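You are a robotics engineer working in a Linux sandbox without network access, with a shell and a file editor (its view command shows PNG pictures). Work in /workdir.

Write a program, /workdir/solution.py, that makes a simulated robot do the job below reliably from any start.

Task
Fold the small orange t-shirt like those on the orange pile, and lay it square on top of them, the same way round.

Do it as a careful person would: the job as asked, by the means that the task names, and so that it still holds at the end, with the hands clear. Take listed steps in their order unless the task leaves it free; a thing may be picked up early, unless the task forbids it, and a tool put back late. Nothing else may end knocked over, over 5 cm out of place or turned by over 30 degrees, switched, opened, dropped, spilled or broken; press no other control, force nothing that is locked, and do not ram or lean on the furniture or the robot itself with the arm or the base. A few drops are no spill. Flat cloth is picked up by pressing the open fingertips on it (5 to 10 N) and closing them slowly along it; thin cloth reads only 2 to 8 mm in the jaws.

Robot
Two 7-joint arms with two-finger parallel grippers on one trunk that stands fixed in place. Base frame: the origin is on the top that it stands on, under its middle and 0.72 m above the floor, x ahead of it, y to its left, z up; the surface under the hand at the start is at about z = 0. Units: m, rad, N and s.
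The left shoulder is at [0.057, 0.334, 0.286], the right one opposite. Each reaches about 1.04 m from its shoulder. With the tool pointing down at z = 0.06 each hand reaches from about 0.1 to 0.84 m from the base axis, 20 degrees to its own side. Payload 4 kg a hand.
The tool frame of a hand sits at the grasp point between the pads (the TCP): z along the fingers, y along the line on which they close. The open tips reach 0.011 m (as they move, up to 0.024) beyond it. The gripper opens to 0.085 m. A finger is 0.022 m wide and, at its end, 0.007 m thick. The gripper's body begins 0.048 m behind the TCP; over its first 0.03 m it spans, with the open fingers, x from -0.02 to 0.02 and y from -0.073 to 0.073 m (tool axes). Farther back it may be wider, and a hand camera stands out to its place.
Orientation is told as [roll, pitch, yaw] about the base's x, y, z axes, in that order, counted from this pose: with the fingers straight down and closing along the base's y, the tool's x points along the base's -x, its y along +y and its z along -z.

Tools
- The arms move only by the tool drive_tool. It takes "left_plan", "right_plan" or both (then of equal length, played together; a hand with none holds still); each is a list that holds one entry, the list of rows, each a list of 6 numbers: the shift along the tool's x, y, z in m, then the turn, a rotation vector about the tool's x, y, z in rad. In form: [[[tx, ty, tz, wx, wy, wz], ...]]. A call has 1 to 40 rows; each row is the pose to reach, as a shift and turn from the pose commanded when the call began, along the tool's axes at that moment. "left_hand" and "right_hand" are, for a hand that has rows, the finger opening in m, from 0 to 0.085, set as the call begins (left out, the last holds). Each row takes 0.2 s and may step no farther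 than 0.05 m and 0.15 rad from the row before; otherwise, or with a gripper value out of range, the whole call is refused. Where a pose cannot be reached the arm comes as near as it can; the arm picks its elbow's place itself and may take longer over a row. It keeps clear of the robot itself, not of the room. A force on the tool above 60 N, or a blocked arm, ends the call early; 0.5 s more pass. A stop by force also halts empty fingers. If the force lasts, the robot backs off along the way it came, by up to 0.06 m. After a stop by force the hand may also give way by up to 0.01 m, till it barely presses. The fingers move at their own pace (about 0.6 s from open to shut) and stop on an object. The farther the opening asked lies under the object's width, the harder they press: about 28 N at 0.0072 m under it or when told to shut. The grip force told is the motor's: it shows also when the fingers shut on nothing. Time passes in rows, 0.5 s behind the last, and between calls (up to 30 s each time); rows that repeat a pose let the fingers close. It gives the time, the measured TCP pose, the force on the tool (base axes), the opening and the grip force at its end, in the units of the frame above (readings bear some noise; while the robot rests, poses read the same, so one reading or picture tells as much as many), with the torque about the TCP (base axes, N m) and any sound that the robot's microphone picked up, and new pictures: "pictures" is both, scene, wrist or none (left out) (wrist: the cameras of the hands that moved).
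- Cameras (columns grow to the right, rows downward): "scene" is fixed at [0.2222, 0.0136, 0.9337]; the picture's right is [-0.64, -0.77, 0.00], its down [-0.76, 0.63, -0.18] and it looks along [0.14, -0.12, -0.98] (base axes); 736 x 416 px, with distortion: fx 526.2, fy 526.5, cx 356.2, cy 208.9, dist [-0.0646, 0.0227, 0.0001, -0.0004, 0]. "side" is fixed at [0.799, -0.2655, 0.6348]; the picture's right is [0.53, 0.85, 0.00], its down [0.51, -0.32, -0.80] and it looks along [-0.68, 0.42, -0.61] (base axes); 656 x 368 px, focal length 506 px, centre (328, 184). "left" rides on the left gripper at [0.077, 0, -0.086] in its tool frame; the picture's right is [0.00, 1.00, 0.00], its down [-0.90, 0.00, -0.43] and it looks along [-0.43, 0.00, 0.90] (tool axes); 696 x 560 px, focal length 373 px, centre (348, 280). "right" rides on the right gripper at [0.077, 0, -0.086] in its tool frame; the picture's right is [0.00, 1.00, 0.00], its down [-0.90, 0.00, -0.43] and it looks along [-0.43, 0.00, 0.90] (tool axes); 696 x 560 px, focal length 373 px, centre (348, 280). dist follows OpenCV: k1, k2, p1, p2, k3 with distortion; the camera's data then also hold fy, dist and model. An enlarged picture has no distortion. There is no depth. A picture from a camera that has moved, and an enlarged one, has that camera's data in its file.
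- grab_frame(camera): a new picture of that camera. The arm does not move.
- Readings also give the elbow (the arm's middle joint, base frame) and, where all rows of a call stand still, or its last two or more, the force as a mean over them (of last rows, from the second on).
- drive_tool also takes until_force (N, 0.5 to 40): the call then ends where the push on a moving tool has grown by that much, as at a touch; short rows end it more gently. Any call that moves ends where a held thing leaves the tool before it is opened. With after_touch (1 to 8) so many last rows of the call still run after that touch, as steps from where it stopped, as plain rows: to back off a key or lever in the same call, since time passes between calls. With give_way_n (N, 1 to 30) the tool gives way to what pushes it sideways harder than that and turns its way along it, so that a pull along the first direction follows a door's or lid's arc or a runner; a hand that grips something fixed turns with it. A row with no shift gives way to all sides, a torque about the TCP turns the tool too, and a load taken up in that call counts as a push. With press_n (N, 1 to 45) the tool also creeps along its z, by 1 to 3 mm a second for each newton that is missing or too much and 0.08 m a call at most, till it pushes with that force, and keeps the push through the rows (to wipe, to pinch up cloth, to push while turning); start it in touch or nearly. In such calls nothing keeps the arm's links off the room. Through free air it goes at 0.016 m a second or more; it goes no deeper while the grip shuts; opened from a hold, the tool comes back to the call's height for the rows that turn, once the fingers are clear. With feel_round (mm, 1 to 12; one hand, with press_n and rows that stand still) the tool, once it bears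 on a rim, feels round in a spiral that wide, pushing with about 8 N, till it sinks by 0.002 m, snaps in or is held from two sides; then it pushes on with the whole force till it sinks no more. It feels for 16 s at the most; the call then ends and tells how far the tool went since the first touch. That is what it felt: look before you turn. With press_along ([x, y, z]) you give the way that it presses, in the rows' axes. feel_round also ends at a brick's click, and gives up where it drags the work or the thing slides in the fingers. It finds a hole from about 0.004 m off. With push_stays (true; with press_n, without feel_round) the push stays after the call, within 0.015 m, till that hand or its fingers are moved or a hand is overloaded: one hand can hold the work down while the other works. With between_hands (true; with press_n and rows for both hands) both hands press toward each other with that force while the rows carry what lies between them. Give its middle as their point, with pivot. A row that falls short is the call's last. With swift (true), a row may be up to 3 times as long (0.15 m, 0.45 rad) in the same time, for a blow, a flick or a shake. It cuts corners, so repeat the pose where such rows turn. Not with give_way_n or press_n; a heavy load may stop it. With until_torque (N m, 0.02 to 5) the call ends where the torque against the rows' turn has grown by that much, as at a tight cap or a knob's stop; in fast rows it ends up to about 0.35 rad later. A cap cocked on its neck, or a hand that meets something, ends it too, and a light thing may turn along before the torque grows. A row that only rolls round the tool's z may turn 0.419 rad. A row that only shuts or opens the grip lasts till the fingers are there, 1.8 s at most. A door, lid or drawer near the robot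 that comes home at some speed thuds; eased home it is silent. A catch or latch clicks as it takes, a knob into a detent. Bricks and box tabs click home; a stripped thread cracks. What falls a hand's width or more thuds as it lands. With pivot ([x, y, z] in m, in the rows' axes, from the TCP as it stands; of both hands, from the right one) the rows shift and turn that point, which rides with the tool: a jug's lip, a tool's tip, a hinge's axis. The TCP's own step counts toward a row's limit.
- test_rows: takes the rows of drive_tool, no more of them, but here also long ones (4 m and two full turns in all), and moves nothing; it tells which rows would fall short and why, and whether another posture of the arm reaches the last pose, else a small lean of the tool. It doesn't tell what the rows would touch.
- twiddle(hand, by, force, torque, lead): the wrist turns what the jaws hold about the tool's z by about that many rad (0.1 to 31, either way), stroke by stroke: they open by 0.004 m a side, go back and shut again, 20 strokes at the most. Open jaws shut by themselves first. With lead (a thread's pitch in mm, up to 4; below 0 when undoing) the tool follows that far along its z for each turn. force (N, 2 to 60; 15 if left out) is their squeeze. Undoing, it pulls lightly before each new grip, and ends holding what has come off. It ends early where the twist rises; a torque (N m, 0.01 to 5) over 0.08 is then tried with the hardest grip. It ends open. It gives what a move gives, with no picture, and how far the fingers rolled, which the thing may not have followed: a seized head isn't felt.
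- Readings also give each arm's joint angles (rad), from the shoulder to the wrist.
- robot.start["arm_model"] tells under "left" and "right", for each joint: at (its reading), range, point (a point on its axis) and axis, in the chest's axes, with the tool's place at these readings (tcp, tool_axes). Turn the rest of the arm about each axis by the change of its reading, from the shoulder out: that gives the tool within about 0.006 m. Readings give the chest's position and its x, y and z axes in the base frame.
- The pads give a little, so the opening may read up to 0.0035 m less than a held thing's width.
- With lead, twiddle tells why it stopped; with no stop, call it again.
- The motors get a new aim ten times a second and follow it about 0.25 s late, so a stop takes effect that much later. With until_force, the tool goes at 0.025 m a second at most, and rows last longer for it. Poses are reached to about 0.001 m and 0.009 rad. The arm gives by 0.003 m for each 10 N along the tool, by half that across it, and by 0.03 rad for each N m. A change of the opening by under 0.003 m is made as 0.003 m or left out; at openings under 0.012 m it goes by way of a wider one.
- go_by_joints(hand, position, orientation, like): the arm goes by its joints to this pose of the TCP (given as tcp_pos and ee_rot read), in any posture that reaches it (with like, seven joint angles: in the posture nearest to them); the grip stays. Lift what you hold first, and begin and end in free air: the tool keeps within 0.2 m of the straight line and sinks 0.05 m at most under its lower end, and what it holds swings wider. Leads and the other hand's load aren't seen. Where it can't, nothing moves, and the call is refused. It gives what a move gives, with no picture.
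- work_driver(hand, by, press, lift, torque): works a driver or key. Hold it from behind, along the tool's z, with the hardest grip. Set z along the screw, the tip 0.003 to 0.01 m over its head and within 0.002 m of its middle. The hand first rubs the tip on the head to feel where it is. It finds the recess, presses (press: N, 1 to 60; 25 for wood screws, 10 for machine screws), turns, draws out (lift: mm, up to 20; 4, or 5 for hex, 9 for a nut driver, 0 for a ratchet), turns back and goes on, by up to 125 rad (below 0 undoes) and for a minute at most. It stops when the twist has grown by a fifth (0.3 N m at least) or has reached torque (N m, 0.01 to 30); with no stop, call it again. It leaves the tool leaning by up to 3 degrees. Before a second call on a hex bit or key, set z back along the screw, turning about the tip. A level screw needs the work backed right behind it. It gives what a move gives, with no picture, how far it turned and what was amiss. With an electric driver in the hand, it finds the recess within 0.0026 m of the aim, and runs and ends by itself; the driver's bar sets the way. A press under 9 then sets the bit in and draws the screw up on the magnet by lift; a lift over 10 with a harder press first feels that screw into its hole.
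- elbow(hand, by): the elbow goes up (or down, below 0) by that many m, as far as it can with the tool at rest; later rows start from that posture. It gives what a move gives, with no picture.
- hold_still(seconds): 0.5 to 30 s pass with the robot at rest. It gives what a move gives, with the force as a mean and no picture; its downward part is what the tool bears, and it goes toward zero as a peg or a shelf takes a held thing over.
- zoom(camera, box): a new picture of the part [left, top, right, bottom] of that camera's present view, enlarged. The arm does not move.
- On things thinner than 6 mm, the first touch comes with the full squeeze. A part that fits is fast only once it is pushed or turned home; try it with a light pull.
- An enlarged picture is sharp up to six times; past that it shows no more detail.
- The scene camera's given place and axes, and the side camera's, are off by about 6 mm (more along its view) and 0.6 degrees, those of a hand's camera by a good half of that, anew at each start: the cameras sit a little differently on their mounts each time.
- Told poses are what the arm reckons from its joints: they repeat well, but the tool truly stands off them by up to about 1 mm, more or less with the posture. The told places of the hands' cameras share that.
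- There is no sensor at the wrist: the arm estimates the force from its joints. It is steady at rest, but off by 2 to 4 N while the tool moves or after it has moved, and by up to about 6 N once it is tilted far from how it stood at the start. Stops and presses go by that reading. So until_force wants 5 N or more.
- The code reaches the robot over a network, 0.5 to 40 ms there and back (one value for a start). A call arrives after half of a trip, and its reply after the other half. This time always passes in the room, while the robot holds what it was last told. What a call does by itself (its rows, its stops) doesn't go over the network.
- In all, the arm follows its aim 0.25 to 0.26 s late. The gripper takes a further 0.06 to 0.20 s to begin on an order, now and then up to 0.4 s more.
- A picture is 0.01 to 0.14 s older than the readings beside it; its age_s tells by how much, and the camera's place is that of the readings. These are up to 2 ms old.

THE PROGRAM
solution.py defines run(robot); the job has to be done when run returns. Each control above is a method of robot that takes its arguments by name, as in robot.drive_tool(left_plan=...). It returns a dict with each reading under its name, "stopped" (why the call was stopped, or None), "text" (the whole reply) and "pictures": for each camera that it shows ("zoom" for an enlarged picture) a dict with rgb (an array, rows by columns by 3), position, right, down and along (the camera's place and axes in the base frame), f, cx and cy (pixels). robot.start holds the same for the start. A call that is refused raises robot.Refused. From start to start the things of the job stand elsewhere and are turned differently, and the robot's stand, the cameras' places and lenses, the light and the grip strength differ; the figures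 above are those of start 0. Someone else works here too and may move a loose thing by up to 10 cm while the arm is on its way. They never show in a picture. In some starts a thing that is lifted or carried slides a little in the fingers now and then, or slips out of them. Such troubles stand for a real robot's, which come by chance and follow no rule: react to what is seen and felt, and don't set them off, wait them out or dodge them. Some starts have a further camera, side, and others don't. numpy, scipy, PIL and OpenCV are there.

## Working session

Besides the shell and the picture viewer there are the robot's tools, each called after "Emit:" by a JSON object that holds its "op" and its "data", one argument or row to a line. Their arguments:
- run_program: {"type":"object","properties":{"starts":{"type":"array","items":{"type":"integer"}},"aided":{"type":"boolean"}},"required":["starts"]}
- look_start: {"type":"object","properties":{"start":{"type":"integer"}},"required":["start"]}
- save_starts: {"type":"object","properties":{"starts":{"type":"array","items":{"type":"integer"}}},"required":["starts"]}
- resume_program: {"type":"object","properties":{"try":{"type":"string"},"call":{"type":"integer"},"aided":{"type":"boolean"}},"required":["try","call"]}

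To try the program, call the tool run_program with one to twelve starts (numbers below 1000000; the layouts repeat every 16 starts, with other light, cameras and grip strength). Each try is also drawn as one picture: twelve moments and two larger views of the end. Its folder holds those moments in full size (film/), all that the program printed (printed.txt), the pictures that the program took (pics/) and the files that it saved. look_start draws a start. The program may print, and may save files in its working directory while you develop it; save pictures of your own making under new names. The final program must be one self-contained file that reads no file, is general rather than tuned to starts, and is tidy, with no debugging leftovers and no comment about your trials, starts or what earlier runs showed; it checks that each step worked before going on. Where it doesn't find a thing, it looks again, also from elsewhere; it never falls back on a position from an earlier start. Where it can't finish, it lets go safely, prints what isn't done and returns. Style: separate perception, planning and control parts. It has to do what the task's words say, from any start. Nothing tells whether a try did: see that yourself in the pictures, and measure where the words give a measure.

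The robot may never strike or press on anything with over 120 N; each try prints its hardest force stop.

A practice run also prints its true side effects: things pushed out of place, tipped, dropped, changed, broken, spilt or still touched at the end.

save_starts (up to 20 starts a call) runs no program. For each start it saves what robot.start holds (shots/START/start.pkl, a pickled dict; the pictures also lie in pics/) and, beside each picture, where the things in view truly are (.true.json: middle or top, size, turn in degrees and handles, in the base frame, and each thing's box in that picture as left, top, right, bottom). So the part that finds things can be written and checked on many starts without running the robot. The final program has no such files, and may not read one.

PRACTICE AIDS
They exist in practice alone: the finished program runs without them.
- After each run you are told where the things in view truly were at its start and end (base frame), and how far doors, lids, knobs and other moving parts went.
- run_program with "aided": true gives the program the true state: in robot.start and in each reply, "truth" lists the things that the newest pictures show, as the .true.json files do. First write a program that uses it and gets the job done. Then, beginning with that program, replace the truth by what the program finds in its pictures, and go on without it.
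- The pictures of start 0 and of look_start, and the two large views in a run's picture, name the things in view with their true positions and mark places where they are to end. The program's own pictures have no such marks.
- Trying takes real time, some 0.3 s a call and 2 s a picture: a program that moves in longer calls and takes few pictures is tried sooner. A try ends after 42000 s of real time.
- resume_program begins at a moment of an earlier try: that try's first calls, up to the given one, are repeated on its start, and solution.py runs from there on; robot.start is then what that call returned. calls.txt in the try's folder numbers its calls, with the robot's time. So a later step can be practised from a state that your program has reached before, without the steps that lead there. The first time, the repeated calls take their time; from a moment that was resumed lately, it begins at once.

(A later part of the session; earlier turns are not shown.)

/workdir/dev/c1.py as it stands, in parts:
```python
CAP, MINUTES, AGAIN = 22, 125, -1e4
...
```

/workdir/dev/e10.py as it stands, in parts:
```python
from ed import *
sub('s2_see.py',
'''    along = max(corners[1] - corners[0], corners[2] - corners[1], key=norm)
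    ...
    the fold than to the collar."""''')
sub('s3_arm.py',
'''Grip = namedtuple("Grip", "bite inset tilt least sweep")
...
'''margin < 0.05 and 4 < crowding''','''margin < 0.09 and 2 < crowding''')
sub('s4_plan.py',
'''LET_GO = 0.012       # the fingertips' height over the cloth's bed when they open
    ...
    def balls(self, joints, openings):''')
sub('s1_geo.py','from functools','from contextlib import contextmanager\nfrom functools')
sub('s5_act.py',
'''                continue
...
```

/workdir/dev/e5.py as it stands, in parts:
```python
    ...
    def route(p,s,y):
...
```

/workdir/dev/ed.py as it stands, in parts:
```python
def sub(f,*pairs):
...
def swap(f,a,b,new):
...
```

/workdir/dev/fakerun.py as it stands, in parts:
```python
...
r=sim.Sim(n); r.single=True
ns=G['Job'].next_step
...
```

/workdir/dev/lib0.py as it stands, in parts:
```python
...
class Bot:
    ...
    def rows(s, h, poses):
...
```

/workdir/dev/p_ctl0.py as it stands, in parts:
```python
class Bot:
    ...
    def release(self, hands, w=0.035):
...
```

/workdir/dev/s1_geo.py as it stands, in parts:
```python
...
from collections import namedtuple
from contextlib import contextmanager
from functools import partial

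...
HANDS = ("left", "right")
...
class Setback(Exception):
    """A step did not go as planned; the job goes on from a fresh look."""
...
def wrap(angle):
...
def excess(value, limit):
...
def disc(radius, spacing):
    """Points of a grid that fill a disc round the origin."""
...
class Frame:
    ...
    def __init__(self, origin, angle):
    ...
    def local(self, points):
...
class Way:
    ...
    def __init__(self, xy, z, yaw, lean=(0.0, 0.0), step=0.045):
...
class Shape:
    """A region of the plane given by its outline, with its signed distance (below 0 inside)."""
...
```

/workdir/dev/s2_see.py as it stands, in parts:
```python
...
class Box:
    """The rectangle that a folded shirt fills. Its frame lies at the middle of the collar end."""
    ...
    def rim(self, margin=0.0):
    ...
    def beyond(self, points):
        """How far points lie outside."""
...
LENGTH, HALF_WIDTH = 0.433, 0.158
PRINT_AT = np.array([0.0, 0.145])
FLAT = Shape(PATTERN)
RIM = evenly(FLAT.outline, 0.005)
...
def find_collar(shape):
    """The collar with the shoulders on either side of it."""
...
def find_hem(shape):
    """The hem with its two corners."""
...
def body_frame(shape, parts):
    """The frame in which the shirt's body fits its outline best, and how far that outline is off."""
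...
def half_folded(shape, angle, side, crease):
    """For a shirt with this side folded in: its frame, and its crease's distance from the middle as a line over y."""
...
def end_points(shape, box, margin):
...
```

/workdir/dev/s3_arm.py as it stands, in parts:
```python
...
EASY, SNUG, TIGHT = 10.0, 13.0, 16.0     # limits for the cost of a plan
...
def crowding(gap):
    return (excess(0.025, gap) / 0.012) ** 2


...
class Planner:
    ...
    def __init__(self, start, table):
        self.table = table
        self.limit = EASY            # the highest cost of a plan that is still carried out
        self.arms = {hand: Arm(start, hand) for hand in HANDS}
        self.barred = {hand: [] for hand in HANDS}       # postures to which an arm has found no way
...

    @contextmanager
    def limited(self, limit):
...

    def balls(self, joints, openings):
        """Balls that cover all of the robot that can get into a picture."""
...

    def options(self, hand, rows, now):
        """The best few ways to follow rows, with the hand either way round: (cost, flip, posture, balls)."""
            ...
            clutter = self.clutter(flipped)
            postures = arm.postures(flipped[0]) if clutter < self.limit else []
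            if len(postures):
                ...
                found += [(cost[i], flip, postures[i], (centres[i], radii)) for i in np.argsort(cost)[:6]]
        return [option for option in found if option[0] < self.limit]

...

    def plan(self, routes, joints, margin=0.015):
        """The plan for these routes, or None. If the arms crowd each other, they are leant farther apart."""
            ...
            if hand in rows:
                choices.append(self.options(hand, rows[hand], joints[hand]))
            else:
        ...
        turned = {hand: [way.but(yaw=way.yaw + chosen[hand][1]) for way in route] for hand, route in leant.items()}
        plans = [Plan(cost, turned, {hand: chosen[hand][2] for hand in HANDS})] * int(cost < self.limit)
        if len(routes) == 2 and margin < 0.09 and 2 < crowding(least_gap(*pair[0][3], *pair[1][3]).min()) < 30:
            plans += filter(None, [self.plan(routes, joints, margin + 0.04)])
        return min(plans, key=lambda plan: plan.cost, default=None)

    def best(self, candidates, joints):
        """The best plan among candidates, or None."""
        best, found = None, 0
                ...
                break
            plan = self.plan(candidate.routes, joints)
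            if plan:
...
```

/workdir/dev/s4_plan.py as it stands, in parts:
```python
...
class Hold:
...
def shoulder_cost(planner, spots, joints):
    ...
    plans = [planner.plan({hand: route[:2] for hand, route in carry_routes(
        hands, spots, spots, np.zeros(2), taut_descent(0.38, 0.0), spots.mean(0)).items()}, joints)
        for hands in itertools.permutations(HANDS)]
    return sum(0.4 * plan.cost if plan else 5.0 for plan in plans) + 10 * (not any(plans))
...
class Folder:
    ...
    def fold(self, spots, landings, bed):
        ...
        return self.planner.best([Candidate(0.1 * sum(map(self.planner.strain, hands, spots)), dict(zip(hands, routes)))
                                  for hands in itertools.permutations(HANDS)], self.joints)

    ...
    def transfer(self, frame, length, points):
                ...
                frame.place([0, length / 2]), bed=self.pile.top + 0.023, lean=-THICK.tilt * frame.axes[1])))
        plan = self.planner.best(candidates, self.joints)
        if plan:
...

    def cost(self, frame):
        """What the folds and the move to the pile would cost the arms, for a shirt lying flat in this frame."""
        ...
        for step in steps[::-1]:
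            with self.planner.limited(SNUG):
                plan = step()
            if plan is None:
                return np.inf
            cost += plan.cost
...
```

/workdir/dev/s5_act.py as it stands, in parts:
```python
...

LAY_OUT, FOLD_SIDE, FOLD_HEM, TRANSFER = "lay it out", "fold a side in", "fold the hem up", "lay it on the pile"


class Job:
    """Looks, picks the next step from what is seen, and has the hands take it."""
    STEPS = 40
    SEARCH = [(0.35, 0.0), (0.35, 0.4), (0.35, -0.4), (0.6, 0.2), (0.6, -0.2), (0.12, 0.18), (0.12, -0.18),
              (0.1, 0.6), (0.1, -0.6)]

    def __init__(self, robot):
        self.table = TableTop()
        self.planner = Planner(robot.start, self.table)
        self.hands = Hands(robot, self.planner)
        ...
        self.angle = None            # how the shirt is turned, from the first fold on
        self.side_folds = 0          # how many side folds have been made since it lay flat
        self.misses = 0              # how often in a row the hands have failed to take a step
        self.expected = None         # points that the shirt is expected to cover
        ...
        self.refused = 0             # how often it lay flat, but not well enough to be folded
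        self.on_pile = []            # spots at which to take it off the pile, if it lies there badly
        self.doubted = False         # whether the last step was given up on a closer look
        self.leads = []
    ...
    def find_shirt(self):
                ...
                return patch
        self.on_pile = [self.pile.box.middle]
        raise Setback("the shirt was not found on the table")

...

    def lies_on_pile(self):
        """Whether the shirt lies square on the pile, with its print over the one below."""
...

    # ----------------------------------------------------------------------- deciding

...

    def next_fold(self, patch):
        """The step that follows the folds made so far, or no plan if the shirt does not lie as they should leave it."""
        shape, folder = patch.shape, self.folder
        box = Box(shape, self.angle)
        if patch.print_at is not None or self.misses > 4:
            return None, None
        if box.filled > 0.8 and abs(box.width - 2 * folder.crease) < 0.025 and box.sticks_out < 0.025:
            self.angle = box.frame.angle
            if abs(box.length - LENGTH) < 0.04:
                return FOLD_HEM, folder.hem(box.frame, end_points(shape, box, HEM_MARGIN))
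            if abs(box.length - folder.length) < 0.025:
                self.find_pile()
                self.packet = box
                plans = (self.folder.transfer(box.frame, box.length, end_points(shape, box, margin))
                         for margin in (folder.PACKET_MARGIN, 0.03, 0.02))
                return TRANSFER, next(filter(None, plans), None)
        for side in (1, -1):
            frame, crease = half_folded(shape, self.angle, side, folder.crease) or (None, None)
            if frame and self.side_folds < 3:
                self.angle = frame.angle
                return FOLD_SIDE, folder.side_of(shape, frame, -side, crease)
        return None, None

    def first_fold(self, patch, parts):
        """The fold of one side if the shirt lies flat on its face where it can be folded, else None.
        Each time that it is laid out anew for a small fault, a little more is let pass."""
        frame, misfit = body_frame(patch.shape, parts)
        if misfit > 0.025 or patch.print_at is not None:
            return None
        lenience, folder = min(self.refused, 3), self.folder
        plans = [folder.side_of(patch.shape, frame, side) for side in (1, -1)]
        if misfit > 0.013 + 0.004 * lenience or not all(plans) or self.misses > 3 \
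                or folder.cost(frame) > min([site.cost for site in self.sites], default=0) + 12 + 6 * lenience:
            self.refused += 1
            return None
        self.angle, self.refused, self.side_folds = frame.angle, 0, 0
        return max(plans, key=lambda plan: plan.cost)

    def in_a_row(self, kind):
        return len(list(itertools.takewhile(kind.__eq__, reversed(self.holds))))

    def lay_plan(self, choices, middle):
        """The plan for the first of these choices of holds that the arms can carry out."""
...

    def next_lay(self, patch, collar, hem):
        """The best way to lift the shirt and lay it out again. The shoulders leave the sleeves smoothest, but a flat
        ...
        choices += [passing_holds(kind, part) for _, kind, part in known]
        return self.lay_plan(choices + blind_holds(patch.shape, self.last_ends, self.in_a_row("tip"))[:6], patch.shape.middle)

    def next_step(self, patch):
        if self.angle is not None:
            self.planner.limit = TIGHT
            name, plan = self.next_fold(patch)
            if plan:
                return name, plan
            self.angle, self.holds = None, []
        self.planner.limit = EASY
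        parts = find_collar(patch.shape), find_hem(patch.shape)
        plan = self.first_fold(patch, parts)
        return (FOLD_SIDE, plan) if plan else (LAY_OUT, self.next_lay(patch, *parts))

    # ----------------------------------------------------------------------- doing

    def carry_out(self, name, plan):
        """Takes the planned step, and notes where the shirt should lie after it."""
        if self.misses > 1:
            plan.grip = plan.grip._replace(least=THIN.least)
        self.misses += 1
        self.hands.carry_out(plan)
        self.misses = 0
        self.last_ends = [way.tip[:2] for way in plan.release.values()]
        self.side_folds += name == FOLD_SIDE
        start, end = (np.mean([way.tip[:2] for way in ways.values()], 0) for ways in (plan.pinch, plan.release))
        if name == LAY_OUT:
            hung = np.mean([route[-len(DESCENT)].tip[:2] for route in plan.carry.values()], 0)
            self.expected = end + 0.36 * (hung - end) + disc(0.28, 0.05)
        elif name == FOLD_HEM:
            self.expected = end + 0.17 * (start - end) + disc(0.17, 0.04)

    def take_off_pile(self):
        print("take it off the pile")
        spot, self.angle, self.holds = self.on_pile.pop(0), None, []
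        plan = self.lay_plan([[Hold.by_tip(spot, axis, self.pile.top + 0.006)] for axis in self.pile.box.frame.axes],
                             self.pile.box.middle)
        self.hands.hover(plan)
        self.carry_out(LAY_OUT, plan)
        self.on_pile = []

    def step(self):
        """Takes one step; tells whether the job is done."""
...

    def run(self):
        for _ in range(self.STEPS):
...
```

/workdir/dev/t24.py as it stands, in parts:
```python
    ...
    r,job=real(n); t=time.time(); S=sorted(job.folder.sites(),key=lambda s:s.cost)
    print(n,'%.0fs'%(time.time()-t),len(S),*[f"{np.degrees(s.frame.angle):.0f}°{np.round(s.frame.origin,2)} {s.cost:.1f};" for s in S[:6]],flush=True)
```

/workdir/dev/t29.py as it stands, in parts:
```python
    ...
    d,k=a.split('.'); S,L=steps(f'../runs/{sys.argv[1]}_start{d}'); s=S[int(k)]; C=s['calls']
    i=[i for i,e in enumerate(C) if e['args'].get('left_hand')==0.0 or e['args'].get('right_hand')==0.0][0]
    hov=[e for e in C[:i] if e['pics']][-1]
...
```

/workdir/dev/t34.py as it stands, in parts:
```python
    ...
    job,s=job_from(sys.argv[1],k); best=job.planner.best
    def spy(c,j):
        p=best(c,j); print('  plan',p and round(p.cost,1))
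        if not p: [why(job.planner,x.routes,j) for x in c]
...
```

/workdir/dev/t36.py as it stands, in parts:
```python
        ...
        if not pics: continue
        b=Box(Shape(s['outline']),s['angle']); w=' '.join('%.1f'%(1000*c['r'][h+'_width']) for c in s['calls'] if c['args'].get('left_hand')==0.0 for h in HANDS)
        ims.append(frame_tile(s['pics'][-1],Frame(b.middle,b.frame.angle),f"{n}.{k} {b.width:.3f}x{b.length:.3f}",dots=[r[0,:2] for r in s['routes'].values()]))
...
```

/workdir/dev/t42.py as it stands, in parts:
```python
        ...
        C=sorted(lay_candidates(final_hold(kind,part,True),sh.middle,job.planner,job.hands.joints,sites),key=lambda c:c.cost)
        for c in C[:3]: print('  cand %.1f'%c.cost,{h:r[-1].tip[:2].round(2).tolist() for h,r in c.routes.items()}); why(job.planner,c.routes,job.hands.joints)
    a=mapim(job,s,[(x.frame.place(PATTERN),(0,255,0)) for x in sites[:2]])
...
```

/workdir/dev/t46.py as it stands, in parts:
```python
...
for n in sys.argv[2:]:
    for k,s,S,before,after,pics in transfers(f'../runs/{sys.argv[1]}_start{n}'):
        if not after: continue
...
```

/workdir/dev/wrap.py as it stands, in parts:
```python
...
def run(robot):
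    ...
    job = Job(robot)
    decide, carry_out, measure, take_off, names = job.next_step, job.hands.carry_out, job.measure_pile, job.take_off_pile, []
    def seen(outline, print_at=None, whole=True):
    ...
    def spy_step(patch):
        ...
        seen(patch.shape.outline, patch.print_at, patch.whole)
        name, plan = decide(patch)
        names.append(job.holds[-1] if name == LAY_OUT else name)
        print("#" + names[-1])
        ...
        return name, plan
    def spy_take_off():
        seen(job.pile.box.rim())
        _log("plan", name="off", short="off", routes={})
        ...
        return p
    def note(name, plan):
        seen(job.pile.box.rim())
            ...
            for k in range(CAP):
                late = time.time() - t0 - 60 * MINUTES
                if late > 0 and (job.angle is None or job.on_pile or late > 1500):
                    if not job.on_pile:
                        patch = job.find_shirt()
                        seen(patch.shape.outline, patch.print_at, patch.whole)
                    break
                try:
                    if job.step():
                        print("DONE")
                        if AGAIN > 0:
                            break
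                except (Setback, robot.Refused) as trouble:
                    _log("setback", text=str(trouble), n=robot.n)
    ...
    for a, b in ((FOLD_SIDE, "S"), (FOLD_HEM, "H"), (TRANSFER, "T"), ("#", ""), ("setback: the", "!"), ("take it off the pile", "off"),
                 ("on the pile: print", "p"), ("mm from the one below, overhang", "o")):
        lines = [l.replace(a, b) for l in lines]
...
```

```bash
cd /workdir/dev; export OMP_NUM_THREADS=1 OPENBLAS_NUM_THREADS=1; cat > e11.py <<'EOF'
from ed import *
sub('s1_geo.py','from contextlib import contextmanager\n','')
swap('s3_arm.py','    @contextmanager','    def balls(','')
sub('s3_arm.py',
'''        self.limit = EASY            # the highest cost of a plan that is still carried out
''','',
'''    return (excess(0.025, gap) / 0.012) ** 2
''','''    return (excess(0.025, gap) / 0.012) ** 2 + 1500 * excess(-0.003, gap)
''',
'def options(self, hand, rows, now):','def options(self, hand, rows, now, limit):',
'if clutter < self.limit else','if clutter < limit else',
'option[0] < self.limit]','option[0] < limit]',
'def plan(self, routes, joints, margin=0.015):','def plan(self, routes, joints, limit, margin=0.015):',
'self.options(hand, rows[hand], joints[hand]))','self.options(hand, rows[hand], joints[hand], limit))',
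'int(cost < self.limit)','int(cost < limit)',
'self.plan(routes, joints, margin + 0.04)','self.plan(routes, joints, limit, margin + 0.04)',
'''2 < crowding(least_gap(*pair[0][3], *pair[1][3]).min()) < 30:''','''-0.04 < least_gap(*pair[0][3], *pair[1][3]).min() < 0.008:''',
'def best(self, candidates, joints):','def best(self, candidates, joints, limit):',
'plan = self.plan(candidate.routes, joints)','plan = self.plan(candidate.routes, joints, limit)',
'''self.post)) if''' if False else '''"""The best plan among candidates, or None."""''','''"""The best plan among candidates, or None if none costs less than the limit."""''')
sub('s4_plan.py',
'''.items()}, joints)
        for hands in itertools.permutations(HANDS)]''','''.items()}, joints, EASY)
        for hands in itertools.permutations(HANDS)]''',
'for hands in itertools.permutations(HANDS)], self.joints)','for hands in itertools.permutations(HANDS)], self.joints, TIGHT)',
'self.planner.best(candidates, self.joints)','self.planner.best(candidates, self.joints, TIGHT)',
'''            with self.planner.limited(SNUG):
                plan = step()
            if plan is None:
''','''            plan = step()
            if plan is None or plan.cost > limit:
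''',
'    def cost(self, frame):','    def cost(self, frame, limit=SNUG):')
swap('s5_act.py','LAY_OUT, FOLD_SIDE','    def __init__(self, robot):\n        self.table','''LAY_OUT, FOLD_SIDE, FOLD_HEM, TRANSFER = "lay it out", "fold a side in", "fold the hem up", "lay it on the pile"
# A planned step: its name, its plan, and the kind of hold or the side that it takes.
Step = namedtuple("Step", "name plan detail", defaults=[None])


class Job:
    """Looks, picks the next step from what is seen, and has the hands take it."""
    STEPS = 45
    SEARCH = [(0.35, 0.0), (0.35, 0.4), (0.35, -0.4), (0.6, 0.2), (0.6, -0.2), (0.12, 0.18), (0.12, -0.18),
              (0.1, 0.6), (0.1, -0.6)]

''')
sub('s5_act.py',
'''        self.side_folds = 0          # how many side folds have been made since it lay flat
''','''        self.folded = []             # the sides that have been folded in since it lay flat
''',
'''        self.on_pile = []            # spots at which to take it off the pile, if it lies there badly
''','''        self.on_pile = False         # whether it has been laid on the pile, or has fallen there
''',
'''        self.on_pile = [self.pile.box.middle]
        raise''','''        self.on_pile = True
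        raise''')
swap('s5_act.py','    def lies_on_pile(self):','    # ----------------------------------------------------------------------- deciding','''    def lies_square(self, stack):
        """Whether the top shirt of this stack lies square on the pile that was measured before."""
        pile = self.pile.box
        top = Box(stack.seen.shape, pile.frame.angle)
        aside, along = pile.frame.local(stack.print_at) - pile.frame.local(self.pile.print_at) - [0, PRINT_SHIFT]
        overhang, turn = pile.beyond(top.rim()).max(), abs(wrap(top.frame.angle - pile.frame.angle))
        print(f"on the pile: print off by {1000 * aside:.0f} and {1000 * along:.0f} mm, overhang {1000 * overhang:.0f} mm, "
              f"sticking out {1000 * top.sticks_out:.0f} mm, turned {np.degrees(turn):.0f} degrees")
        return (stack.top > self.pile.top + 0.008 and abs(aside) < 0.02 and abs(along) < 0.025 and overhang < 0.025
                and top.sticks_out < 0.018 and turn < 0.14)

''')
swap('s5_act.py','    def next_fold(self, patch):','    def in_a_row(','''    def next_fold(self, patch):
        """The step that follows the folds made so far, or None if the shirt does not lie as they should leave it."""
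        shape, folder = patch.shape, self.folder
        box = Box(shape, self.angle)
        if patch.print_at is not None or self.misses > 4 or not self.folded:
            return None
        if len(self.folded) > 1 and box.filled > 0.8 and abs(box.width - folder.width) < 0.025 and box.sticks_out < 0.025:
            self.angle = box.frame.angle
            if abs(box.length - LENGTH) < 0.04:
                return Step(FOLD_HEM, folder.hem(box.frame, end_points(shape, box, HEM_MARGIN)))
            if abs(box.length - folder.length) < 0.022:
                self.find_pile()
                return Step(TRANSFER, self.folder.transfer(box.frame, box.length, end_points(shape, box, PACKET_MARGIN)))
        side = self.folded[0]
        frame, crease = half_folded(shape, self.angle, side, folder.width / 2) or (None, None)
        if frame and len(self.folded) < 3:
            self.angle = frame.angle
            return Step(FOLD_SIDE, folder.side_of(shape, frame, -side, crease), -side)
        return None

    def first_fold(self, patch, parts):
        """The fold of one side if the shirt lies flat on its face where it can be folded, else None.
        Each time that it is laid out anew for a small fault, a little more is let pass."""
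        frame, misfit = body_frame(patch.shape, parts)
        if misfit > 0.025 or patch.print_at is not None:
            return None
        lenience, folder = min(self.refused, 3), self.folder
        steps = [Step(FOLD_SIDE, folder.side_of(patch.shape, frame, side), side) for side in (1, -1)]
        fair = min([site.cost for site in self.sites], default=0) + 12 + 6 * lenience
        if misfit > 0.013 + 0.004 * lenience or not all(step.plan for step in steps) or self.misses > 3 \\
                or folder.cost(frame, SNUG + 1 + lenience) > fair:
            self.refused += 1
            return None
        self.angle, self.refused, self.folded = frame.angle, 0, []
        return max(steps, key=lambda step: step.plan.cost)

''')
swap('s5_act.py','    def lay_plan(self','    def next_lay(','''    def lay_step(self, choices, middle):
        """The step for the first of these choices of holds that the arms can carry out."""
        for holds in choices:
            if holds[0].final and not self.sites:
                self.sites = self.folder.sites()
            candidates = [candidate for hold in holds
                          for candidate in lay_candidates(hold, middle, self.planner, self.hands.joints, self.sites)]
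            plan = self.planner.best(candidates, self.hands.joints, EASY if holds[0].pattern is None else SNUG)
            if plan:
                return Step(LAY_OUT, plan, holds[0].kind)
        raise Setback("no hold on the shirt is within reach")

''')
sub('s5_act.py','return self.lay_plan(choices + blind','return self.lay_step(choices + blind')
swap('s5_act.py','    def next_step(self, patch):','    def run(self):','''    def next_step(self, patch):
        if self.angle is not None:
            step = self.next_fold(patch)
            if step and step.plan:
                return step
            self.angle, self.holds = None, []
        parts = find_collar(patch.shape), find_hem(patch.shape)
        return self.first_fold(patch, parts) or self.next_lay(patch, *parts)

    # ----------------------------------------------------------------------- doing

    def carry_out(self, step):
        """Takes the planned step, and notes where the shirt should lie after it."""
        name, plan, detail = step
        if self.misses > 1:
            plan.grip = plan.grip._replace(least=THIN.least)
        if name == LAY_OUT:
            self.holds.append(detail)
        self.misses += 1
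        self.hands.carry_out(plan)
        self.misses = 0
        self.last_ends, self.on_pile = [way.tip[:2] for way in plan.release.values()], name == TRANSFER
        start, end = (np.mean([way.tip[:2] for way in ways.values()], 0) for ways in (plan.pinch, plan.release))
        if name == LAY_OUT:
            hung = np.mean([route[-len(DESCENT)].tip[:2] for route in plan.carry.values()], 0)
            self.expected = end + 0.36 * (hung - end) + disc(0.28, 0.05)
        elif name == FOLD_SIDE:
            self.folded.append(detail)
        elif name == FOLD_HEM:
            self.expected = end + 0.17 * (start - end) + disc(0.17, 0.04)

    def work_on_table(self):
        patch = self.find_shirt()
        step = self.next_step(patch)
        print(step.name)
        views = self.hands.hover(step.plan)
        self.doubted = not self.doubted and not self.still_there(step.plan, patch, views)
        if self.doubted:
            raise Setback("the shirt has been moved")
        self.carry_out(step)

    def look_at_stack(self):
        """The pile with the shirt on it, or None if no print shows there."""
        for shift in ((0.0, 0.0), (0.04, 0.04), (-0.04, -0.04)):
            try:
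                return self.measure_pile(self.pile.box.middle + shift)
            except Setback as trouble:
                print("setback:", trouble)
        return None

    def take_off_pile(self, stack):
        """Lifts the shirt off the pile by a spot well inside the pile's edges."""
        print("take it off the pile")
        box, self.angle, self.holds = self.pile.box, None, []
        spot = box.middle if stack is None else box.middle + np.clip(stack.seen.shape.middle - box.middle, -0.03, 0.03)
        seat = max(0.0, self.pile.top + 0.015 - 0.005 * self.misses)
        step = self.lay_step([[Hold.by_tip(spot, axis, seat)] for axis in box.frame.axes], box.middle)
        self.hands.hover(step.plan)
        self.on_pile = self.misses < 3
        self.carry_out(step)

    def step(self):
        """Takes one step; tells whether the job is done."""
        if self.pile is None:
            self.find_pile()
        if not self.on_pile:
            self.work_on_table()
            return False
        stack = self.look_at_stack()
        if stack and self.lies_square(stack):
            return True
        self.take_off_pile(stack)
        return False

''')
sub('s2_see.py','PRINT_AT = np.array([0.0, 0.145])\n','PRINT_SHIFT = -0.012     # where its print lies along the pile, from that of the shirts below, when it lies square\n')
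EOF
python e11.py; grep -n "PRINT_AT" *.py | head; grep -n "\.limit\b\|\.best(\|\.plan(" t23.py t33.py t34.py t43.py fakerun.py show.py; cat t23.py; cat fakerun.py
```

```text
e11.py:194:sub('s2_see.py','PRINT_AT = np.array([0.0, 0.145])\n','PRINT_SHIFT = -0.012     # where its print lies along the pile, from that of the shirts below, when it lies square\n')
p_fit.py:9:PRINT_AT = np.array([0.0, 0.145])
sim.py:71:            for k,col in K: poly(at_height(f.place(k+PRINT_AT),z),col)
sim.py:74:            m=c.P[t].mean(0)-PRINT_AT; col=(225,120,55); cr=lambda A:left_of((A[1]-A[0])[:2])@(A[2]-A[0])[:2]
t43.py:2:job,s=job_from(sys.argv[1],int(sys.argv[2])); F=job.folder; job.planner.limit=float(sys.argv[3]); n=[0]
from t22 import *
from show import steps
def real(n):
    """job with the true table map of a logged run where there is one"""
    r,job=setup(n); d=f'/workdir/runs/009_start{n}'
    S=steps(d)[0] if os.path.exists(d) else []
    if S:
        free=np.unpackbits(S[-1]['free'])[:650*900].reshape(650,900)>0; job.table.__init__(); job.table.update(np.where(free,TABLE,THING))
    return r,job
def why(P,routes,joints):
    st=[P.leaning(dict(zip(routes,ways)),k==0) for k,ways in enumerate(zip(*routes.values()))]
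    st=P.rising(st[0])[::-1]+st+P.rising(st[-1]); routes={h:[s[h] for s in st] for h in routes}; rows=in_rows({h:r[:1]+r for h,r in routes.items()}); ch=[]
    for h in HANDS:
        o=P.options(h,rows[h],joints[h]); ch.append(o); txt=[]
        for flip in (0,np.pi):
            fl=[w.but(yaw=w.yaw+flip) for w in rows[h]]; q=P.arms[h].postures(fl[0])
            if len(q):
                tr,c=P.arms[h].follow(q,fl); e=P.posture_cost(h,tr)[0]; i=np.argmin(c+e); lim=P.arms[h].limits; room=np.minimum(tr[i]-lim[:,0],lim[:,1]-tr[i]); k,j=np.unravel_index(np.argmin(room),room.shape)
                txt.append(f"{c[i]:.1f}+{e[i]:.1f}+{P.clutter(fl):.1f} q{j+1}:{room.min():.2f}@{k}/{len(fl)}")
        print('   ',h,len(o),txt)
    if all(ch):
        c,g=min(((a[0]+b[0]+crowding(least_gap(*a[3],*b[3]).min()),least_gap(*a[3],*b[3])) for a,b in itertools.product(*ch)),key=lambda x:x[0]); print('    pair %.1f gap %.3f@%d'%(c,g.min(),2*g.argmin()),'lean',[np.round([norm(w.lean) for w in r],1).tolist()[2::3] for r in routes.values()])
if __name__=='__main__':
    for n,a,o in ((0,0,(.26,-.26)),(0,180,(.28,.24)),(9,0,(.22,-.26)),(2,90,(.52,.1))):
        r,job=real(n); F=job.folder; f=Frame(o,np.radians(a)); pk=Frame(f.place([0,2*F.length]),f.angle+np.pi)
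        pl=[F.side(f,np.array([SLEEVE,SIDE_HEM])*s,F.crease) for s in (1,MIRROR)]+[F.chest(f,ACROSS+[0,.024])]
        print(n,a,[p and round(p.cost,1) for p in pl])
        best=job.planner.best; job.planner.best=lambda c,j:[why(job.planner,x.routes,j) for x in c] and None
        F.transfer(pk,F.length,ACROSS+[0,F.length-.008])
    ims=[]
    for n in (15,9,2,5):
        r,job=real(n); im=np.repeat((job.table.to_rim>0)[...,None]*np.uint8(160),3,2); px=lambda p:((np.asarray(p)[...,:2]-MAP_CORNER)/CELL)[...,::-1].astype('i4')
        cv2.polylines(im,[px(job.pile.box.rim())],True,(0,0,255),2); cv2.circle(im,tuple(px(job.pile.box.frame.origin).tolist()),6,(0,0,255),-1)
        for g in np.arange(-.8,.9,.2): cv2.line(im,*map(tuple,px([[g,-.9],[g,.9]]).tolist()),(0,90,0)); cv2.line(im,*map(tuple,px([[-.4,g],[.9,g]]).tolist()),(0,90,0))
        for s in (1,-1): cv2.circle(im,tuple(px([.057,s*.334]).tolist()),20,(255,0,0),2)
        ims.append(cv2.resize(np.ascontiguousarray(im[::-1,::-1][100:600,100:800]),None,fx=.6,fy=.6))
    grid(ims,4,'/workdir/m.png')
import sys,os; sys.path.insert(0,'/workdir/dev')
import sim
n=int(sys.argv[1]); os.makedirs(f'/tmp/fr{n}',exist_ok=True); os.chdir(f'/tmp/fr{n}')
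if os.path.exists('log.pkl'): os.remove('log.pkl')
G={}; exec(compile(open('/workdir/solution.py').read(),'solution','exec'),G)
r=sim.Sim(n); r.single=True
ns=G['Job'].next_step
def spy(self,patch):
    name,plan=ns(self,patch); r.single=name=='lay it out'; return name,plan
G['Job'].next_step=spy
G['CREEP']=float(os.environ.get('CREEP',0.0)); G['CAP']=int(sys.argv[2]); G['run'](r); print(n,r.t,r.warn[:4])
```

```bash
cd /workdir/dev; export OMP_NUM_THREADS=1 OPENBLAS_NUM_THREADS=1; cat > e12.py <<'EOF'
from ed import *
sub('s5_act.py','max(0.0, self.pile.top + 0.015 - 0.005 * self.misses)','self.pile.top + 0.006 - 0.003 * min(self.misses, 2)',
'stack.top > self.pile.top + 0.008','stack.top > self.pile.top + 0.012')
sub('sim.py','k+PRINT_AT','k+np.array([0,.145])','-PRINT_AT','-np.array([0,.145])')
sub('fakerun.py',"name,plan=ns(self,patch); r.single=name=='lay it out'; return name,plan","s=ns(self,patch); r.single=s.name=='lay it out'; return s")
sub('t23.py','P.options(h,rows[h],joints[h])','P.options(h,rows[h],joints[h],30)','''    for h in HANDS:
        o=''','''    for h in routes:
        o=''','if all(ch):','if all(ch) and len(ch)==2:')
sub('t34.py','def spy(c,j):\n        p=best(c,j)','def spy(c,j,l):\n        p=best(c,j,l)')
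sub('wrap.py','''        name, plan = decide(patch)
        names.append(job.holds[-1] if name == LAY_OUT else name)''','''        step = name, plan, detail = decide(patch)
        names.append(detail if name == LAY_OUT else name)''','''        return name, plan
    def spy_take_off():''','''        return step
    def spy_take_off(stack):''','        take_off()\n','        if not TAKE_OFF:\n            raise StopIteration\n        take_off(stack)\n',
'''                late = time.time() - t0 - 60 * MINUTES
                if late > 0 and (job.angle is None or job.on_pile or late > 1500):
                    if not job.on_pile:
                        patch = job.find_shirt()
                        seen(patch.shape.outline, patch.print_at, patch.whole)
                    break
''','''                late = time.time() - t0 - 60 * MINUTES
                if late > 0 and (job.angle is None or late > 2100) and not job.on_pile:
                    patch = job.find_shirt()
                    seen(patch.shape.outline, patch.print_at, patch.whole)
                    break
''','''                        print("DONE")
                        if AGAIN > 0:
                            break
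''','''                        print("DONE")
                        break
''','''("on the pile: print", "p"), ("mm from the one below, overhang", "o")''','''("on the pile: print off by", "p"), (" mm", ""), ("overhang", "o"), ("sticking out", "s"), (" degrees", "")''')
swap('wrap.py','    def note(name, plan):','    job.next_step, job','')
open('c1.py','w').write('''CAP, MINUTES, TAKE_OFF = 26, 135, True
def configure(job, key):
    pass
''')
EOF
python e12.py; head -30 t22.py; ./mk.sh wrap.py c1.py; (UP=1 AT=195,.22,.3 timeout 500 python fakerun.py 2 7 2>&1 | tail -5) & (AT=195,.3,.22 timeout 500 python fakerun.py 4 7 2>&1 | tail -5); wait
```

```text
from sim import *
import io,contextlib
def setup(n):
    f=f'/tmp/job_{n}.pkl'
    r=Sim(n); job=Job(r); job.find_pile(); p=job.find_shirt()
    for c in ((.2,.1),(.2,-.15),(.45,0)): job.table.update(from_above([job.hands.look(np.array(c)+disc(.26,.05),.46)[1]],pile=job.pile),p)
    return r,job
if __name__=='__main__':
  for n in map(int,sys.argv[1:]):
    r,job=setup(n); T=job.table; O=MAP[::10,::10].reshape(-1,2); O=O[T.room(O)>0].astype(float); w=np.where(np.abs(BODY[:,0])>HALF_WIDTH+.02,.05,.12)
    for flip in (0,1):
        Folder.FLIP=bool(flip); F=job.folder; out=[]
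        for a in np.arange(24)*15:
            t=Frame((0,0),np.radians(a)); placed=lambda P:O+t.place(P)[:,None]
            c1=w@np.clip(1-T.room(placed(BODY))/.03,0,2.5)**2; c2=F.strain(placed); i=np.argmin(c1+c2); out.append((c1[i]+c2[i],a,O[i],c1[i],c2[i]))
        out.sort(key=lambda o:o[0])
        print(n,'flip' if flip else 'keep',*[f"{a}°{np.round(o,2)} {c1:.1f}+{c2:.1f}+{F.cost(Frame(o,np.radians(a))):.1f};" for _,a,o,c1,c2 in out[:6]],flush=True)
hem | hem | hem | hem | tip | ends | hem
4 263.54717569157043 []
collar | hem | hem | hem | hem | tip | ends
2 264.2873103467009 []
```

```bash
cd /workdir/dev; export OMP_NUM_THREADS=1 OPENBLAS_NUM_THREADS=1; python t34.py /tmp/fr4 0 1 2>&1 | cut -c1-200 | tail -40; sed -n 1,60p sim.py | cut -c1-220
```

```text
0 misfit 0.002 (array([0.3 , 0.22]), np.float64(-165.0))
  plan 8.1
  plan 0.1
  plan 2.2
  plan 0.6
  plan 0.1
  plan 5.6
cost 8.485751631642144
1 misfit 0.028 (array([ 0.27, -0.29]), np.float64(-15.0))
"""dry run with a rough cloth (projective dynamics, no self-collision) and flat-shaded pictures"""
from lib import *
import scipy.sparse as sp, scipy.sparse.linalg as sl, os
from scipy.spatial import Delaunay
class Cloth:
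    def __init__(s,c,rng):
        P=np.vstack([PATTERN,[p for p in evenly(PATTERN,0.024) if norm(PATTERN-p).min()>0.012],[p for p in (disc(.36,.024)+[0,.21]) if FLAT.distance(p)<-0.012]])
        T=Delaunay(P).simplices; T=T[FLAT.distance(P[T].mean(1))<-0.002]; s.P,s.T=P,T
        E={}
        for t in T:
            for k in range(3): E.setdefault(tuple(sorted((t[k],t[(k+1)%3]))),[]).append(t[(k+2)%3])
        e=np.array(list(E)); n=len(P); s.l=norm(P[e[:,0]]-P[e[:,1]])
        s.D=sp.csr_matrix((np.tile([1.,-1],len(e)),(np.repeat(np.arange(len(e)),2),e.ravel())),(len(e),n)); s.Dt=s.D.T.tocsr()
        B=[]
        for (a,b),o in E.items():
            if len(o)==2:
                i=[a,b]+o; w=np.linalg.svd(np.vstack([P[i].T,np.ones(4)]))[2][-1]; r=np.zeros(n); r[i]=w; B.append(r)
        B=sp.csr_matrix(np.array(B)); s.k=60.; s.A=(sp.eye(n)+s.k*s.Dt@s.D+0.8*B.T@B).tocsc()
        s.pins={}; s.fac(); s.order=np.zeros(n); s.t=0; s.bed=lambda x:0*x[:,0]
        q=Frame((0,0),rng.uniform(0,6.3)).place(P-[0,.21]); s.x=np.c_[q[:,0]*.3+.03*np.sin(q[:,1]*25)+c[0],.04*np.sin(q[:,0]*30)+c[1],q[:,1]+.3]; s.v=0*s.x
        for _ in range(250): s.step({})
        s.x[:,:2]+=c-s.x[:,:2].mean(0)
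    def fac(s):
        w=np.zeros(len(s.P))
        for i,_ in s.pins.values(): w[i]=300
        s.w=w; s.lu=sl.splu((s.A+sp.diags(w)).tocsc())
    def step(s,tips,dt=0.02):
        y=s.x+s.v*dt*0.8-[0,0,9.8*dt*dt]; x=s.x+s.v*dt*0.5; goal=0*x; bed=s.bed(s.x); f=getattr(s,'f',0*x)
        for h,(i,off) in s.pins.items(): goal[i]=tips[h][0]+off@tips[h][1].T
        for _ in range(6):
            d=s.D@x; d*=(s.l/np.maximum(norm(d),1e-6))[:,None]
            x=s.lu.solve(y+f+s.k*(s.Dt@d)+s.w[:,None]*goal)
            f[:,2]=np.maximum(0,f[:,2]+1.5*(bed-x[:,2])); f[:,:2]+=1.5*(s.x-x)[:,:2]; f[:,:2]*=np.minimum(1,0.7*f[:,2]/(norm(f[:,:2])+1e-9))[:,None]
        s.f=f; s.v=(x-s.x)/dt; s.x=x; s.t+=dt; up=x[:,2]>bed+0.02; s.order[up]=s.t
class Refused(Exception): pass
class Sim:
    Refused=Refused
    def __init__(s,n,seed=0):
        s.start=start(n); T=truth(n); s.T=T; s.rng=np.random.default_rng(n+100*seed); s.pl=Planner(s.start,None); s.arms=s.pl.arms
        s.q={h:np.array(s.start[h+'_joint angles']) for h in HANDS}; s.w=dict.fromkeys(HANDS,0.085); s.t=0; s.n=n; s.warn=[]
        s.cmd={h:tuple(x[0] for x in s.arms[h].forward(s.q[h][None])[:2]) for h in HANDS}
        g=lambda k:[t for t in T if k in t['name']]
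        s.cloth=Cloth(np.array(g('small')[0]['centre'][:2]),s.rng)
        lay=n%16; s.tab=Frame({2:(-.05,.1),6:(-.05,.05),14:(-.05,.05),8:(0,.1),9:(-.1,0),15:(-.15,.15)}.get(lay,(0,0)),0)
        if lay==5: s.tab=Frame(np.array([0.449,-0.40])-Frame((0,0),-2.356).place([.265,.4]),-2.356)
        s.piles=[]
        for t in sorted(g('folded'),key=lambda t:t['centre'][2]):
            a=np.radians(t['yaw']); a=a if left_of(heading(a))@s.tab.axes[0]>0 else a+np.pi
            s.piles.append(Frame(Frame(t['centre'][:2],a).place([0,-.1145]),a))
        s.cloth.bed=lambda x:0.042*np.clip(1-(np.abs(s.piles[-1].local(x[:,:2])-[0,.1145])-[.1,.12]).max(1)/.02,0,1)
        s.things=[(Frame(s.tab.place([.435,-.4]),s.tab.angle),(.095,.125),.04,(150,145,130)),(Frame(s.tab.place([.265,.4]),s.tab.angle),(.021,.067),.03,(190,140,72))]
        if os.environ.get('FLAT'):
            c=s.cloth; P=c.P-[0,.21]; n_=heading(s.rng.uniform(0,6.3)); P=P-2*np.maximum(0,P@n_-0.08)[:,None]*n_
            c.x=at_height(Frame((.3,-.08) if lay==5 else (.33+s.tab.origin[0]*.6,-.05+s.tab.origin[1]),s.rng.uniform(0,6.3)).place(.8*(P-P.mean(0))*[s.rng.choice([-1,1]),1]),0.); c.v*=0
        if os.environ.get('AT'):
            a,x,y=map(float,os.environ['AT'].split(',')); s.cloth.x=at_height(Frame((x,y),np.radians(a)).place(s.cloth.P),0.); s.cloth.v*=0
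            if not os.environ.get('UP'): s.cloth.x=at_height(Frame((x,y),np.radians(a)).place(s.cloth.P*MIRROR),0.)
        s.start['pictures']={c:s.render(p) for c,p in s.start['pictures'].items()}
    def render(s,p):
        p={k:v for k,v in p.items() if k not in('dist','fy')}; H,W=p['rgb'].shape[:2]; im=np.zeros((H,W,3),'u1'); im[:]=(130,110,55)
```

```bash
cd /workdir/dev; export OMP_NUM_THREADS=1 OPENBLAS_NUM_THREADS=1; python t34.py /tmp/fr2 0 2>&1 | cut -c1-200 | tail -20 & (UP=1 AT=195,.3,.22 timeout 500 python fakerun.py 4 7 2>&1 | tail -5); wait
```

```text
0 misfit 0.002 (array([0.22, 0.3 ]), np.float64(-165.0))
  plan 3.3
  plan 0.4
  plan 2.6
  plan 3.9
  plan 0.5
  plan 3.0
cost 10.042079672435143
S | S | H | T | p -14 and 8, o 31, s 17, turned 2 | off | tip | ends
4 237.30394179285588 []
```

```bash
cd /workdir/dev; export OMP_NUM_THREADS=1 OPENBLAS_NUM_THREADS=1; python - <<'EOF'
from show import *
S,L=steps('/tmp/fr2')
print([(e['box'],e['top']) for e in L if e['kind']=='pile'])
print([(s['short'],s['refused'],s['print_at'] is not None,round(s['cost'],1),round(s['cpu'])) for s in S if 'short' in s])
EOF
python t34.py /tmp/fr2 1 2 3 4 2>&1 | cut -c1-200 | tail -30
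```

```text
[((array([0.30728051, 0.41532488]), -1.5328851446807283, np.float64(0.19400000000000017), np.float64(0.2320000000000002), 0.004384135773385284), 0.041480247091024915)]
[('collar', 1, False, np.float64(28.7), 71), ('hem', 2, False, np.float64(18.7), 2), ('hem', 2, False, np.float64(18.5), 0), ('hem', 2, False, np.float64(18.4), 0), ('hem', 2, False, np.float64(18.5), 0), ('tip', 2, False, np.float64(1.7), 3), ('ends', 2, False, np.float64(9.5), 6)]
1 misfit 0.024 (array([0.23, 0.27]), np.float64(-166.0))
  plan 2.4
  plan 0.4
  plan 2.1
  plan 1.0
  plan 0.4
  plan 3.7
cost 7.227287120705289
2 misfit 0.027 (array([0.22, 0.29]), np.float64(-165.0))
3 misfit 0.030 (array([0.22, 0.29]), np.float64(-166.0))
4 misfit 0.028 (array([0.22, 0.29]), np.float64(-165.0))
```

```bash
cd /workdir/dev; export OMP_NUM_THREADS=1 OPENBLAS_NUM_THREADS=1; cat > t49.py <<'EOF'
"""t49.py batch starts: replans the logged steps with the present code"""
from t34 import *
from types import SimpleNamespace as NS
def replay(d,only=None,verbose=False):
    S,L=steps(d); sites=[]; out=[]; holds=[]; ends=[]; folded=[]
    for k,s in enumerate(S):
        if 'short' not in s or s['short'] in('relay','off'): continue
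        if only is None or k in only:
            job,_=job_from(d,k); job.sites=sites; job.holds=list(holds); job.last_ends=ends; job.folded=list(folded); t=time.time()
            if verbose:
                best=job.planner.best
                def spy(c,j,l):
                    p=best(c,j,l); print('  plan',p and round(p.cost,1),len(c))
                    if not p: [(print('   cand %.1f'%x.cost),why(job.planner,x.routes,j)) for x in sorted(c,key=lambda x:x.cost)[:2]]
                    return p
                job.planner.best=spy
            try: st=job.next_step(NS(shape=Shape(s['outline']),print_at=s['print_at'],whole=True)); new=f"{st.detail if st.name==LAY_OUT else st.name[5:9]} {st.plan.cost:.0f}"
            except Setback as e: new='NONE'; st=None
            sites=job.sites; out.append(f"{k}:{s['short'].replace('fold ','')[:6]} {s['cost']:.0f}>{new}")
            if st and st.name==FOLD_SIDE: folded=job.folded+[st.detail]
        if s['name']==LAY_OUT and 'calls' in s and any(c['args'].get('left_hand')==0 or c['args'].get('right_hand')==0 for c in s['calls']): holds.append(s['short']); ends=[r[-1,:2] for r in s['routes'].values()]
    print(d[-2:],' | '.join(out),'|| sites',*[f"{np.degrees(s.frame.angle):.0f}°{np.round(s.frame.origin,2)} {s.cost:.1f};" for s in sorted(sites,key=lambda s:s.cost)[:2]],len(sites),flush=True)
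if __name__=='__main__':
    for n in sys.argv[2:]:
        n,*ks=n.split('.'); replay(f'../runs/{sys.argv[1]}_start{n}',list(map(int,ks)) or None,bool(ks))
EOF
(timeout 570 python t49.py 013 15 0 1 2 3 4 > o1.txt 2>&1 &  timeout 570 python t49.py 013 7 11 6 10 13 5 > o2.txt 2>&1; wait); cat o1.txt o2.txt | cut -c1-600
```

```text
15 0:tip 1>tip 1 | 1:tip 0>tip 0 | 2:ends 8>ends 9 | 3:tip 0>tip 0 | 4:ends 12>ends 15 | 5:collar 12>collar 41 | 6:collar 8>collar 40 | 7:tip 8>tip 9 | 8:collar 8>tip 12 | 9:collar 8>tip 13 || sites 30°[ 0.32 -0.1 ] 26.9; 195°[0.16 0.3 ] 34.2; 3
t0 0:tip 0>tip 0 | 1:tip 0>tip 0 | 2:tip 0>tip 0 | 3:ends 10>ends 10 | 4:tip 0>ends 11 | 5:tip 0>ends 11 | 6:ends 6>ends 7 | 7:tip 1>tip 0 | 8:tip 0>tip 0 | 9:ends 8>ends 9 | 10:collar 5>collar 5 | 11:a side 0>a si 0 | 12:a side 0>a si 0 | 13:the he 1>tip 0 | 14:lay it 1>tip 0 || sites 90°[ 0.6  -0.02] 2.9; 75°[ 0.6  -0.06] 2.9; 12
t7 0:tip 0>tip 0 | 1:tip 0>tip 0 | 2:ends 6>ends 7 | 3:tip 0>tip 0 | 4:ends 11>ends 11 | 5:tip 0>ends 11 | 6:ends 5>ends 5 | 7:tip 0>tip 0 | 8:ends 5>ends 6 | 9:tip 0>tip 0 | 10:ends 6>ends 7 | 11:collar 4>collar 5 | 12:a side 0>a si 0 | 13:a side 0>a si 0 | 14:the he 1>the  1 | 15:lay it 1>tip 0 || sites 90°[ 0.6  -0.02] 2.4; 75°[ 0.6  -0.06] 2.6; 12
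11 0:tip 0>tip 0 | 1:tip 0>tip 0 | 2:ends 15>ends 15 | 3:tip 0>tip 0 | 4:ends 7>ends 7 | 5:collar 7>collar 16 | 6:tip 0>tip 0 | 7:ends 11>ends 11 | 8:collar 4>collar 11 | 9:hem 4>hem 7 | 10:a side 1>collar 8 | 11:a side 0>collar 8 | 12:the he 2>tip 0 | 13:lay it 1>tip 0 || sites 345°[ 0.34 -0.28] 4.9; 60°[ 0.58 -0.1 ] 5.0; 12
t6 0:tip 1>tip 1 | 1:tip 0>tip 0 | 2:ends 5>ends 7 | 3:hem 14>hem 16 | 4:collar 10>collar 10 | 5:hem 13>hem 13 | 6:a side 2>a si 2 | 7:a side 0>a si 2 | 8:the he 3>the  3 | 9:lay it 1>t on 1 || sites 45°[ 0.46 -0.08] 6.9; 0°[ 0.32 -0.24] 7.2; 12
```

```bash
cd /workdir/dev; export OMP_NUM_THREADS=1 OPENBLAS_NUM_THREADS=1; cat t42.py; cat t43.py; python t42.py ../runs/013_start15 6 2>&1 | tail -3
```

```text
from t34 import *
def mapim(job,s,extra=()):
    im=np.repeat((job.table.to_rim>0)[...,None]*np.uint8(160),3,2); px=lambda p:((np.asarray(p)[...,:2]-MAP_CORNER)/CELL)[...,::-1].astype('i4')
    cv2.polylines(im,[px(s['outline'])],True,(0,120,255),2); cv2.polylines(im,[px(job.pile.box.rim())],True,(0,0,255),2)
    for g in np.arange(-.8,.9,.2): cv2.line(im,*map(tuple,px([[g,-.9],[g,.9]]).tolist()),(0,90,0)); cv2.line(im,*map(tuple,px([[-.4,g],[.9,g]]).tolist()),(0,90,0))
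    for c,r in zip(*job.planner.fixed):
        if c[2]<.1: cv2.circle(im,tuple(px(c).tolist()),int(r/CELL),(255,0,0),1)
    for P,col in extra: cv2.polylines(im,[px(P)],False,col,2)
    return np.ascontiguousarray(im[::-1,::-1][150:560,80:760])
if __name__=='__main__':
    job,s=job_from('../runs/013_start15',6); sh=Shape(s['outline']); sites=job.folder.sites()
    print([(round(x.cost,1),np.degrees(x.frame.angle).round(),x.frame.origin.round(2)) for x in sites])
    for kind,part in (('collar',find_collar(sh)),('hem',find_hem(sh))):
        print(kind,round(part.score,2),part.spots.round(2).tolist())
        C=sorted(lay_candidates(final_hold(kind,part,True),sh.middle,job.planner,job.hands.joints,sites),key=lambda c:c.cost)
        for c in C[:3]: print('  cand %.1f'%c.cost,{h:r[-1].tip[:2].round(2).tolist() for h,r in c.routes.items()}); why(job.planner,c.routes,job.hands.joints)
    a=mapim(job,s,[(x.frame.place(PATTERN),(0,255,0)) for x in sites[:2]])
    job,s=job_from('../runs/013_start11',4); print('clear',job.table.clearance(np.array([[.284,-.354]])),s['cost'],s['routes']['right'][-1].round(2))
    b=mapim(job,s,[(r[:,:2],(255,0,255)) for r in s['routes'].values()])
    e=[e for e in s['calls'] if e['n']==57][0]; c=cv2.imdecode(e['pics']['right']['jpg'],1)
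    grid([a,b,c],3,'/workdir/m.png')
from t42 import *
job,s=job_from(sys.argv[1],int(sys.argv[2])); F=job.folder; job.planner.limit=float(sys.argv[3]); n=[0]
def cost(frame):
    self=F
    steps=[partial(self.side, frame, np.array([SLEEVE, SIDE_HEM]) * side, self.crease) for side in (1, MIRROR)]
    steps += [partial(self.hem, frame, SIDES * (self.crease - HEM_MARGIN) + [0, LENGTH])]+[partial(self.transfer, frame, self.length, SIDES * (self.crease - m) + [0, self.length]) for m in (.04,.02)]
    n[0]+=1
    if n[0]<14: print(np.degrees(frame.angle).round(),frame.origin.round(2),[p and round(p.cost,1) for p in (st() for st in steps)],flush=True)
    if n[0]==1:
        best=job.planner.best; job.planner.best=lambda c,j:[why(job.planner,x.routes,j) for x in c] and None; steps[3](); job.planner.best=best
    return np.inf
F.cost=cost; F.sites()
    left 0 ['57.6+0.0+27.3 q6:0.02@23/54', '32.6+50.1+27.3 q6:0.02@23/54']
    right 0 ['102.1+1.4+36.6 q4:0.02@2/54', '102.2+1.4+36.6 q4:0.02@2/54']
clear [0.054] 6.758889603799944 [ 0.28 -0.35  0.01  1.83 -0.12  0.12]
```

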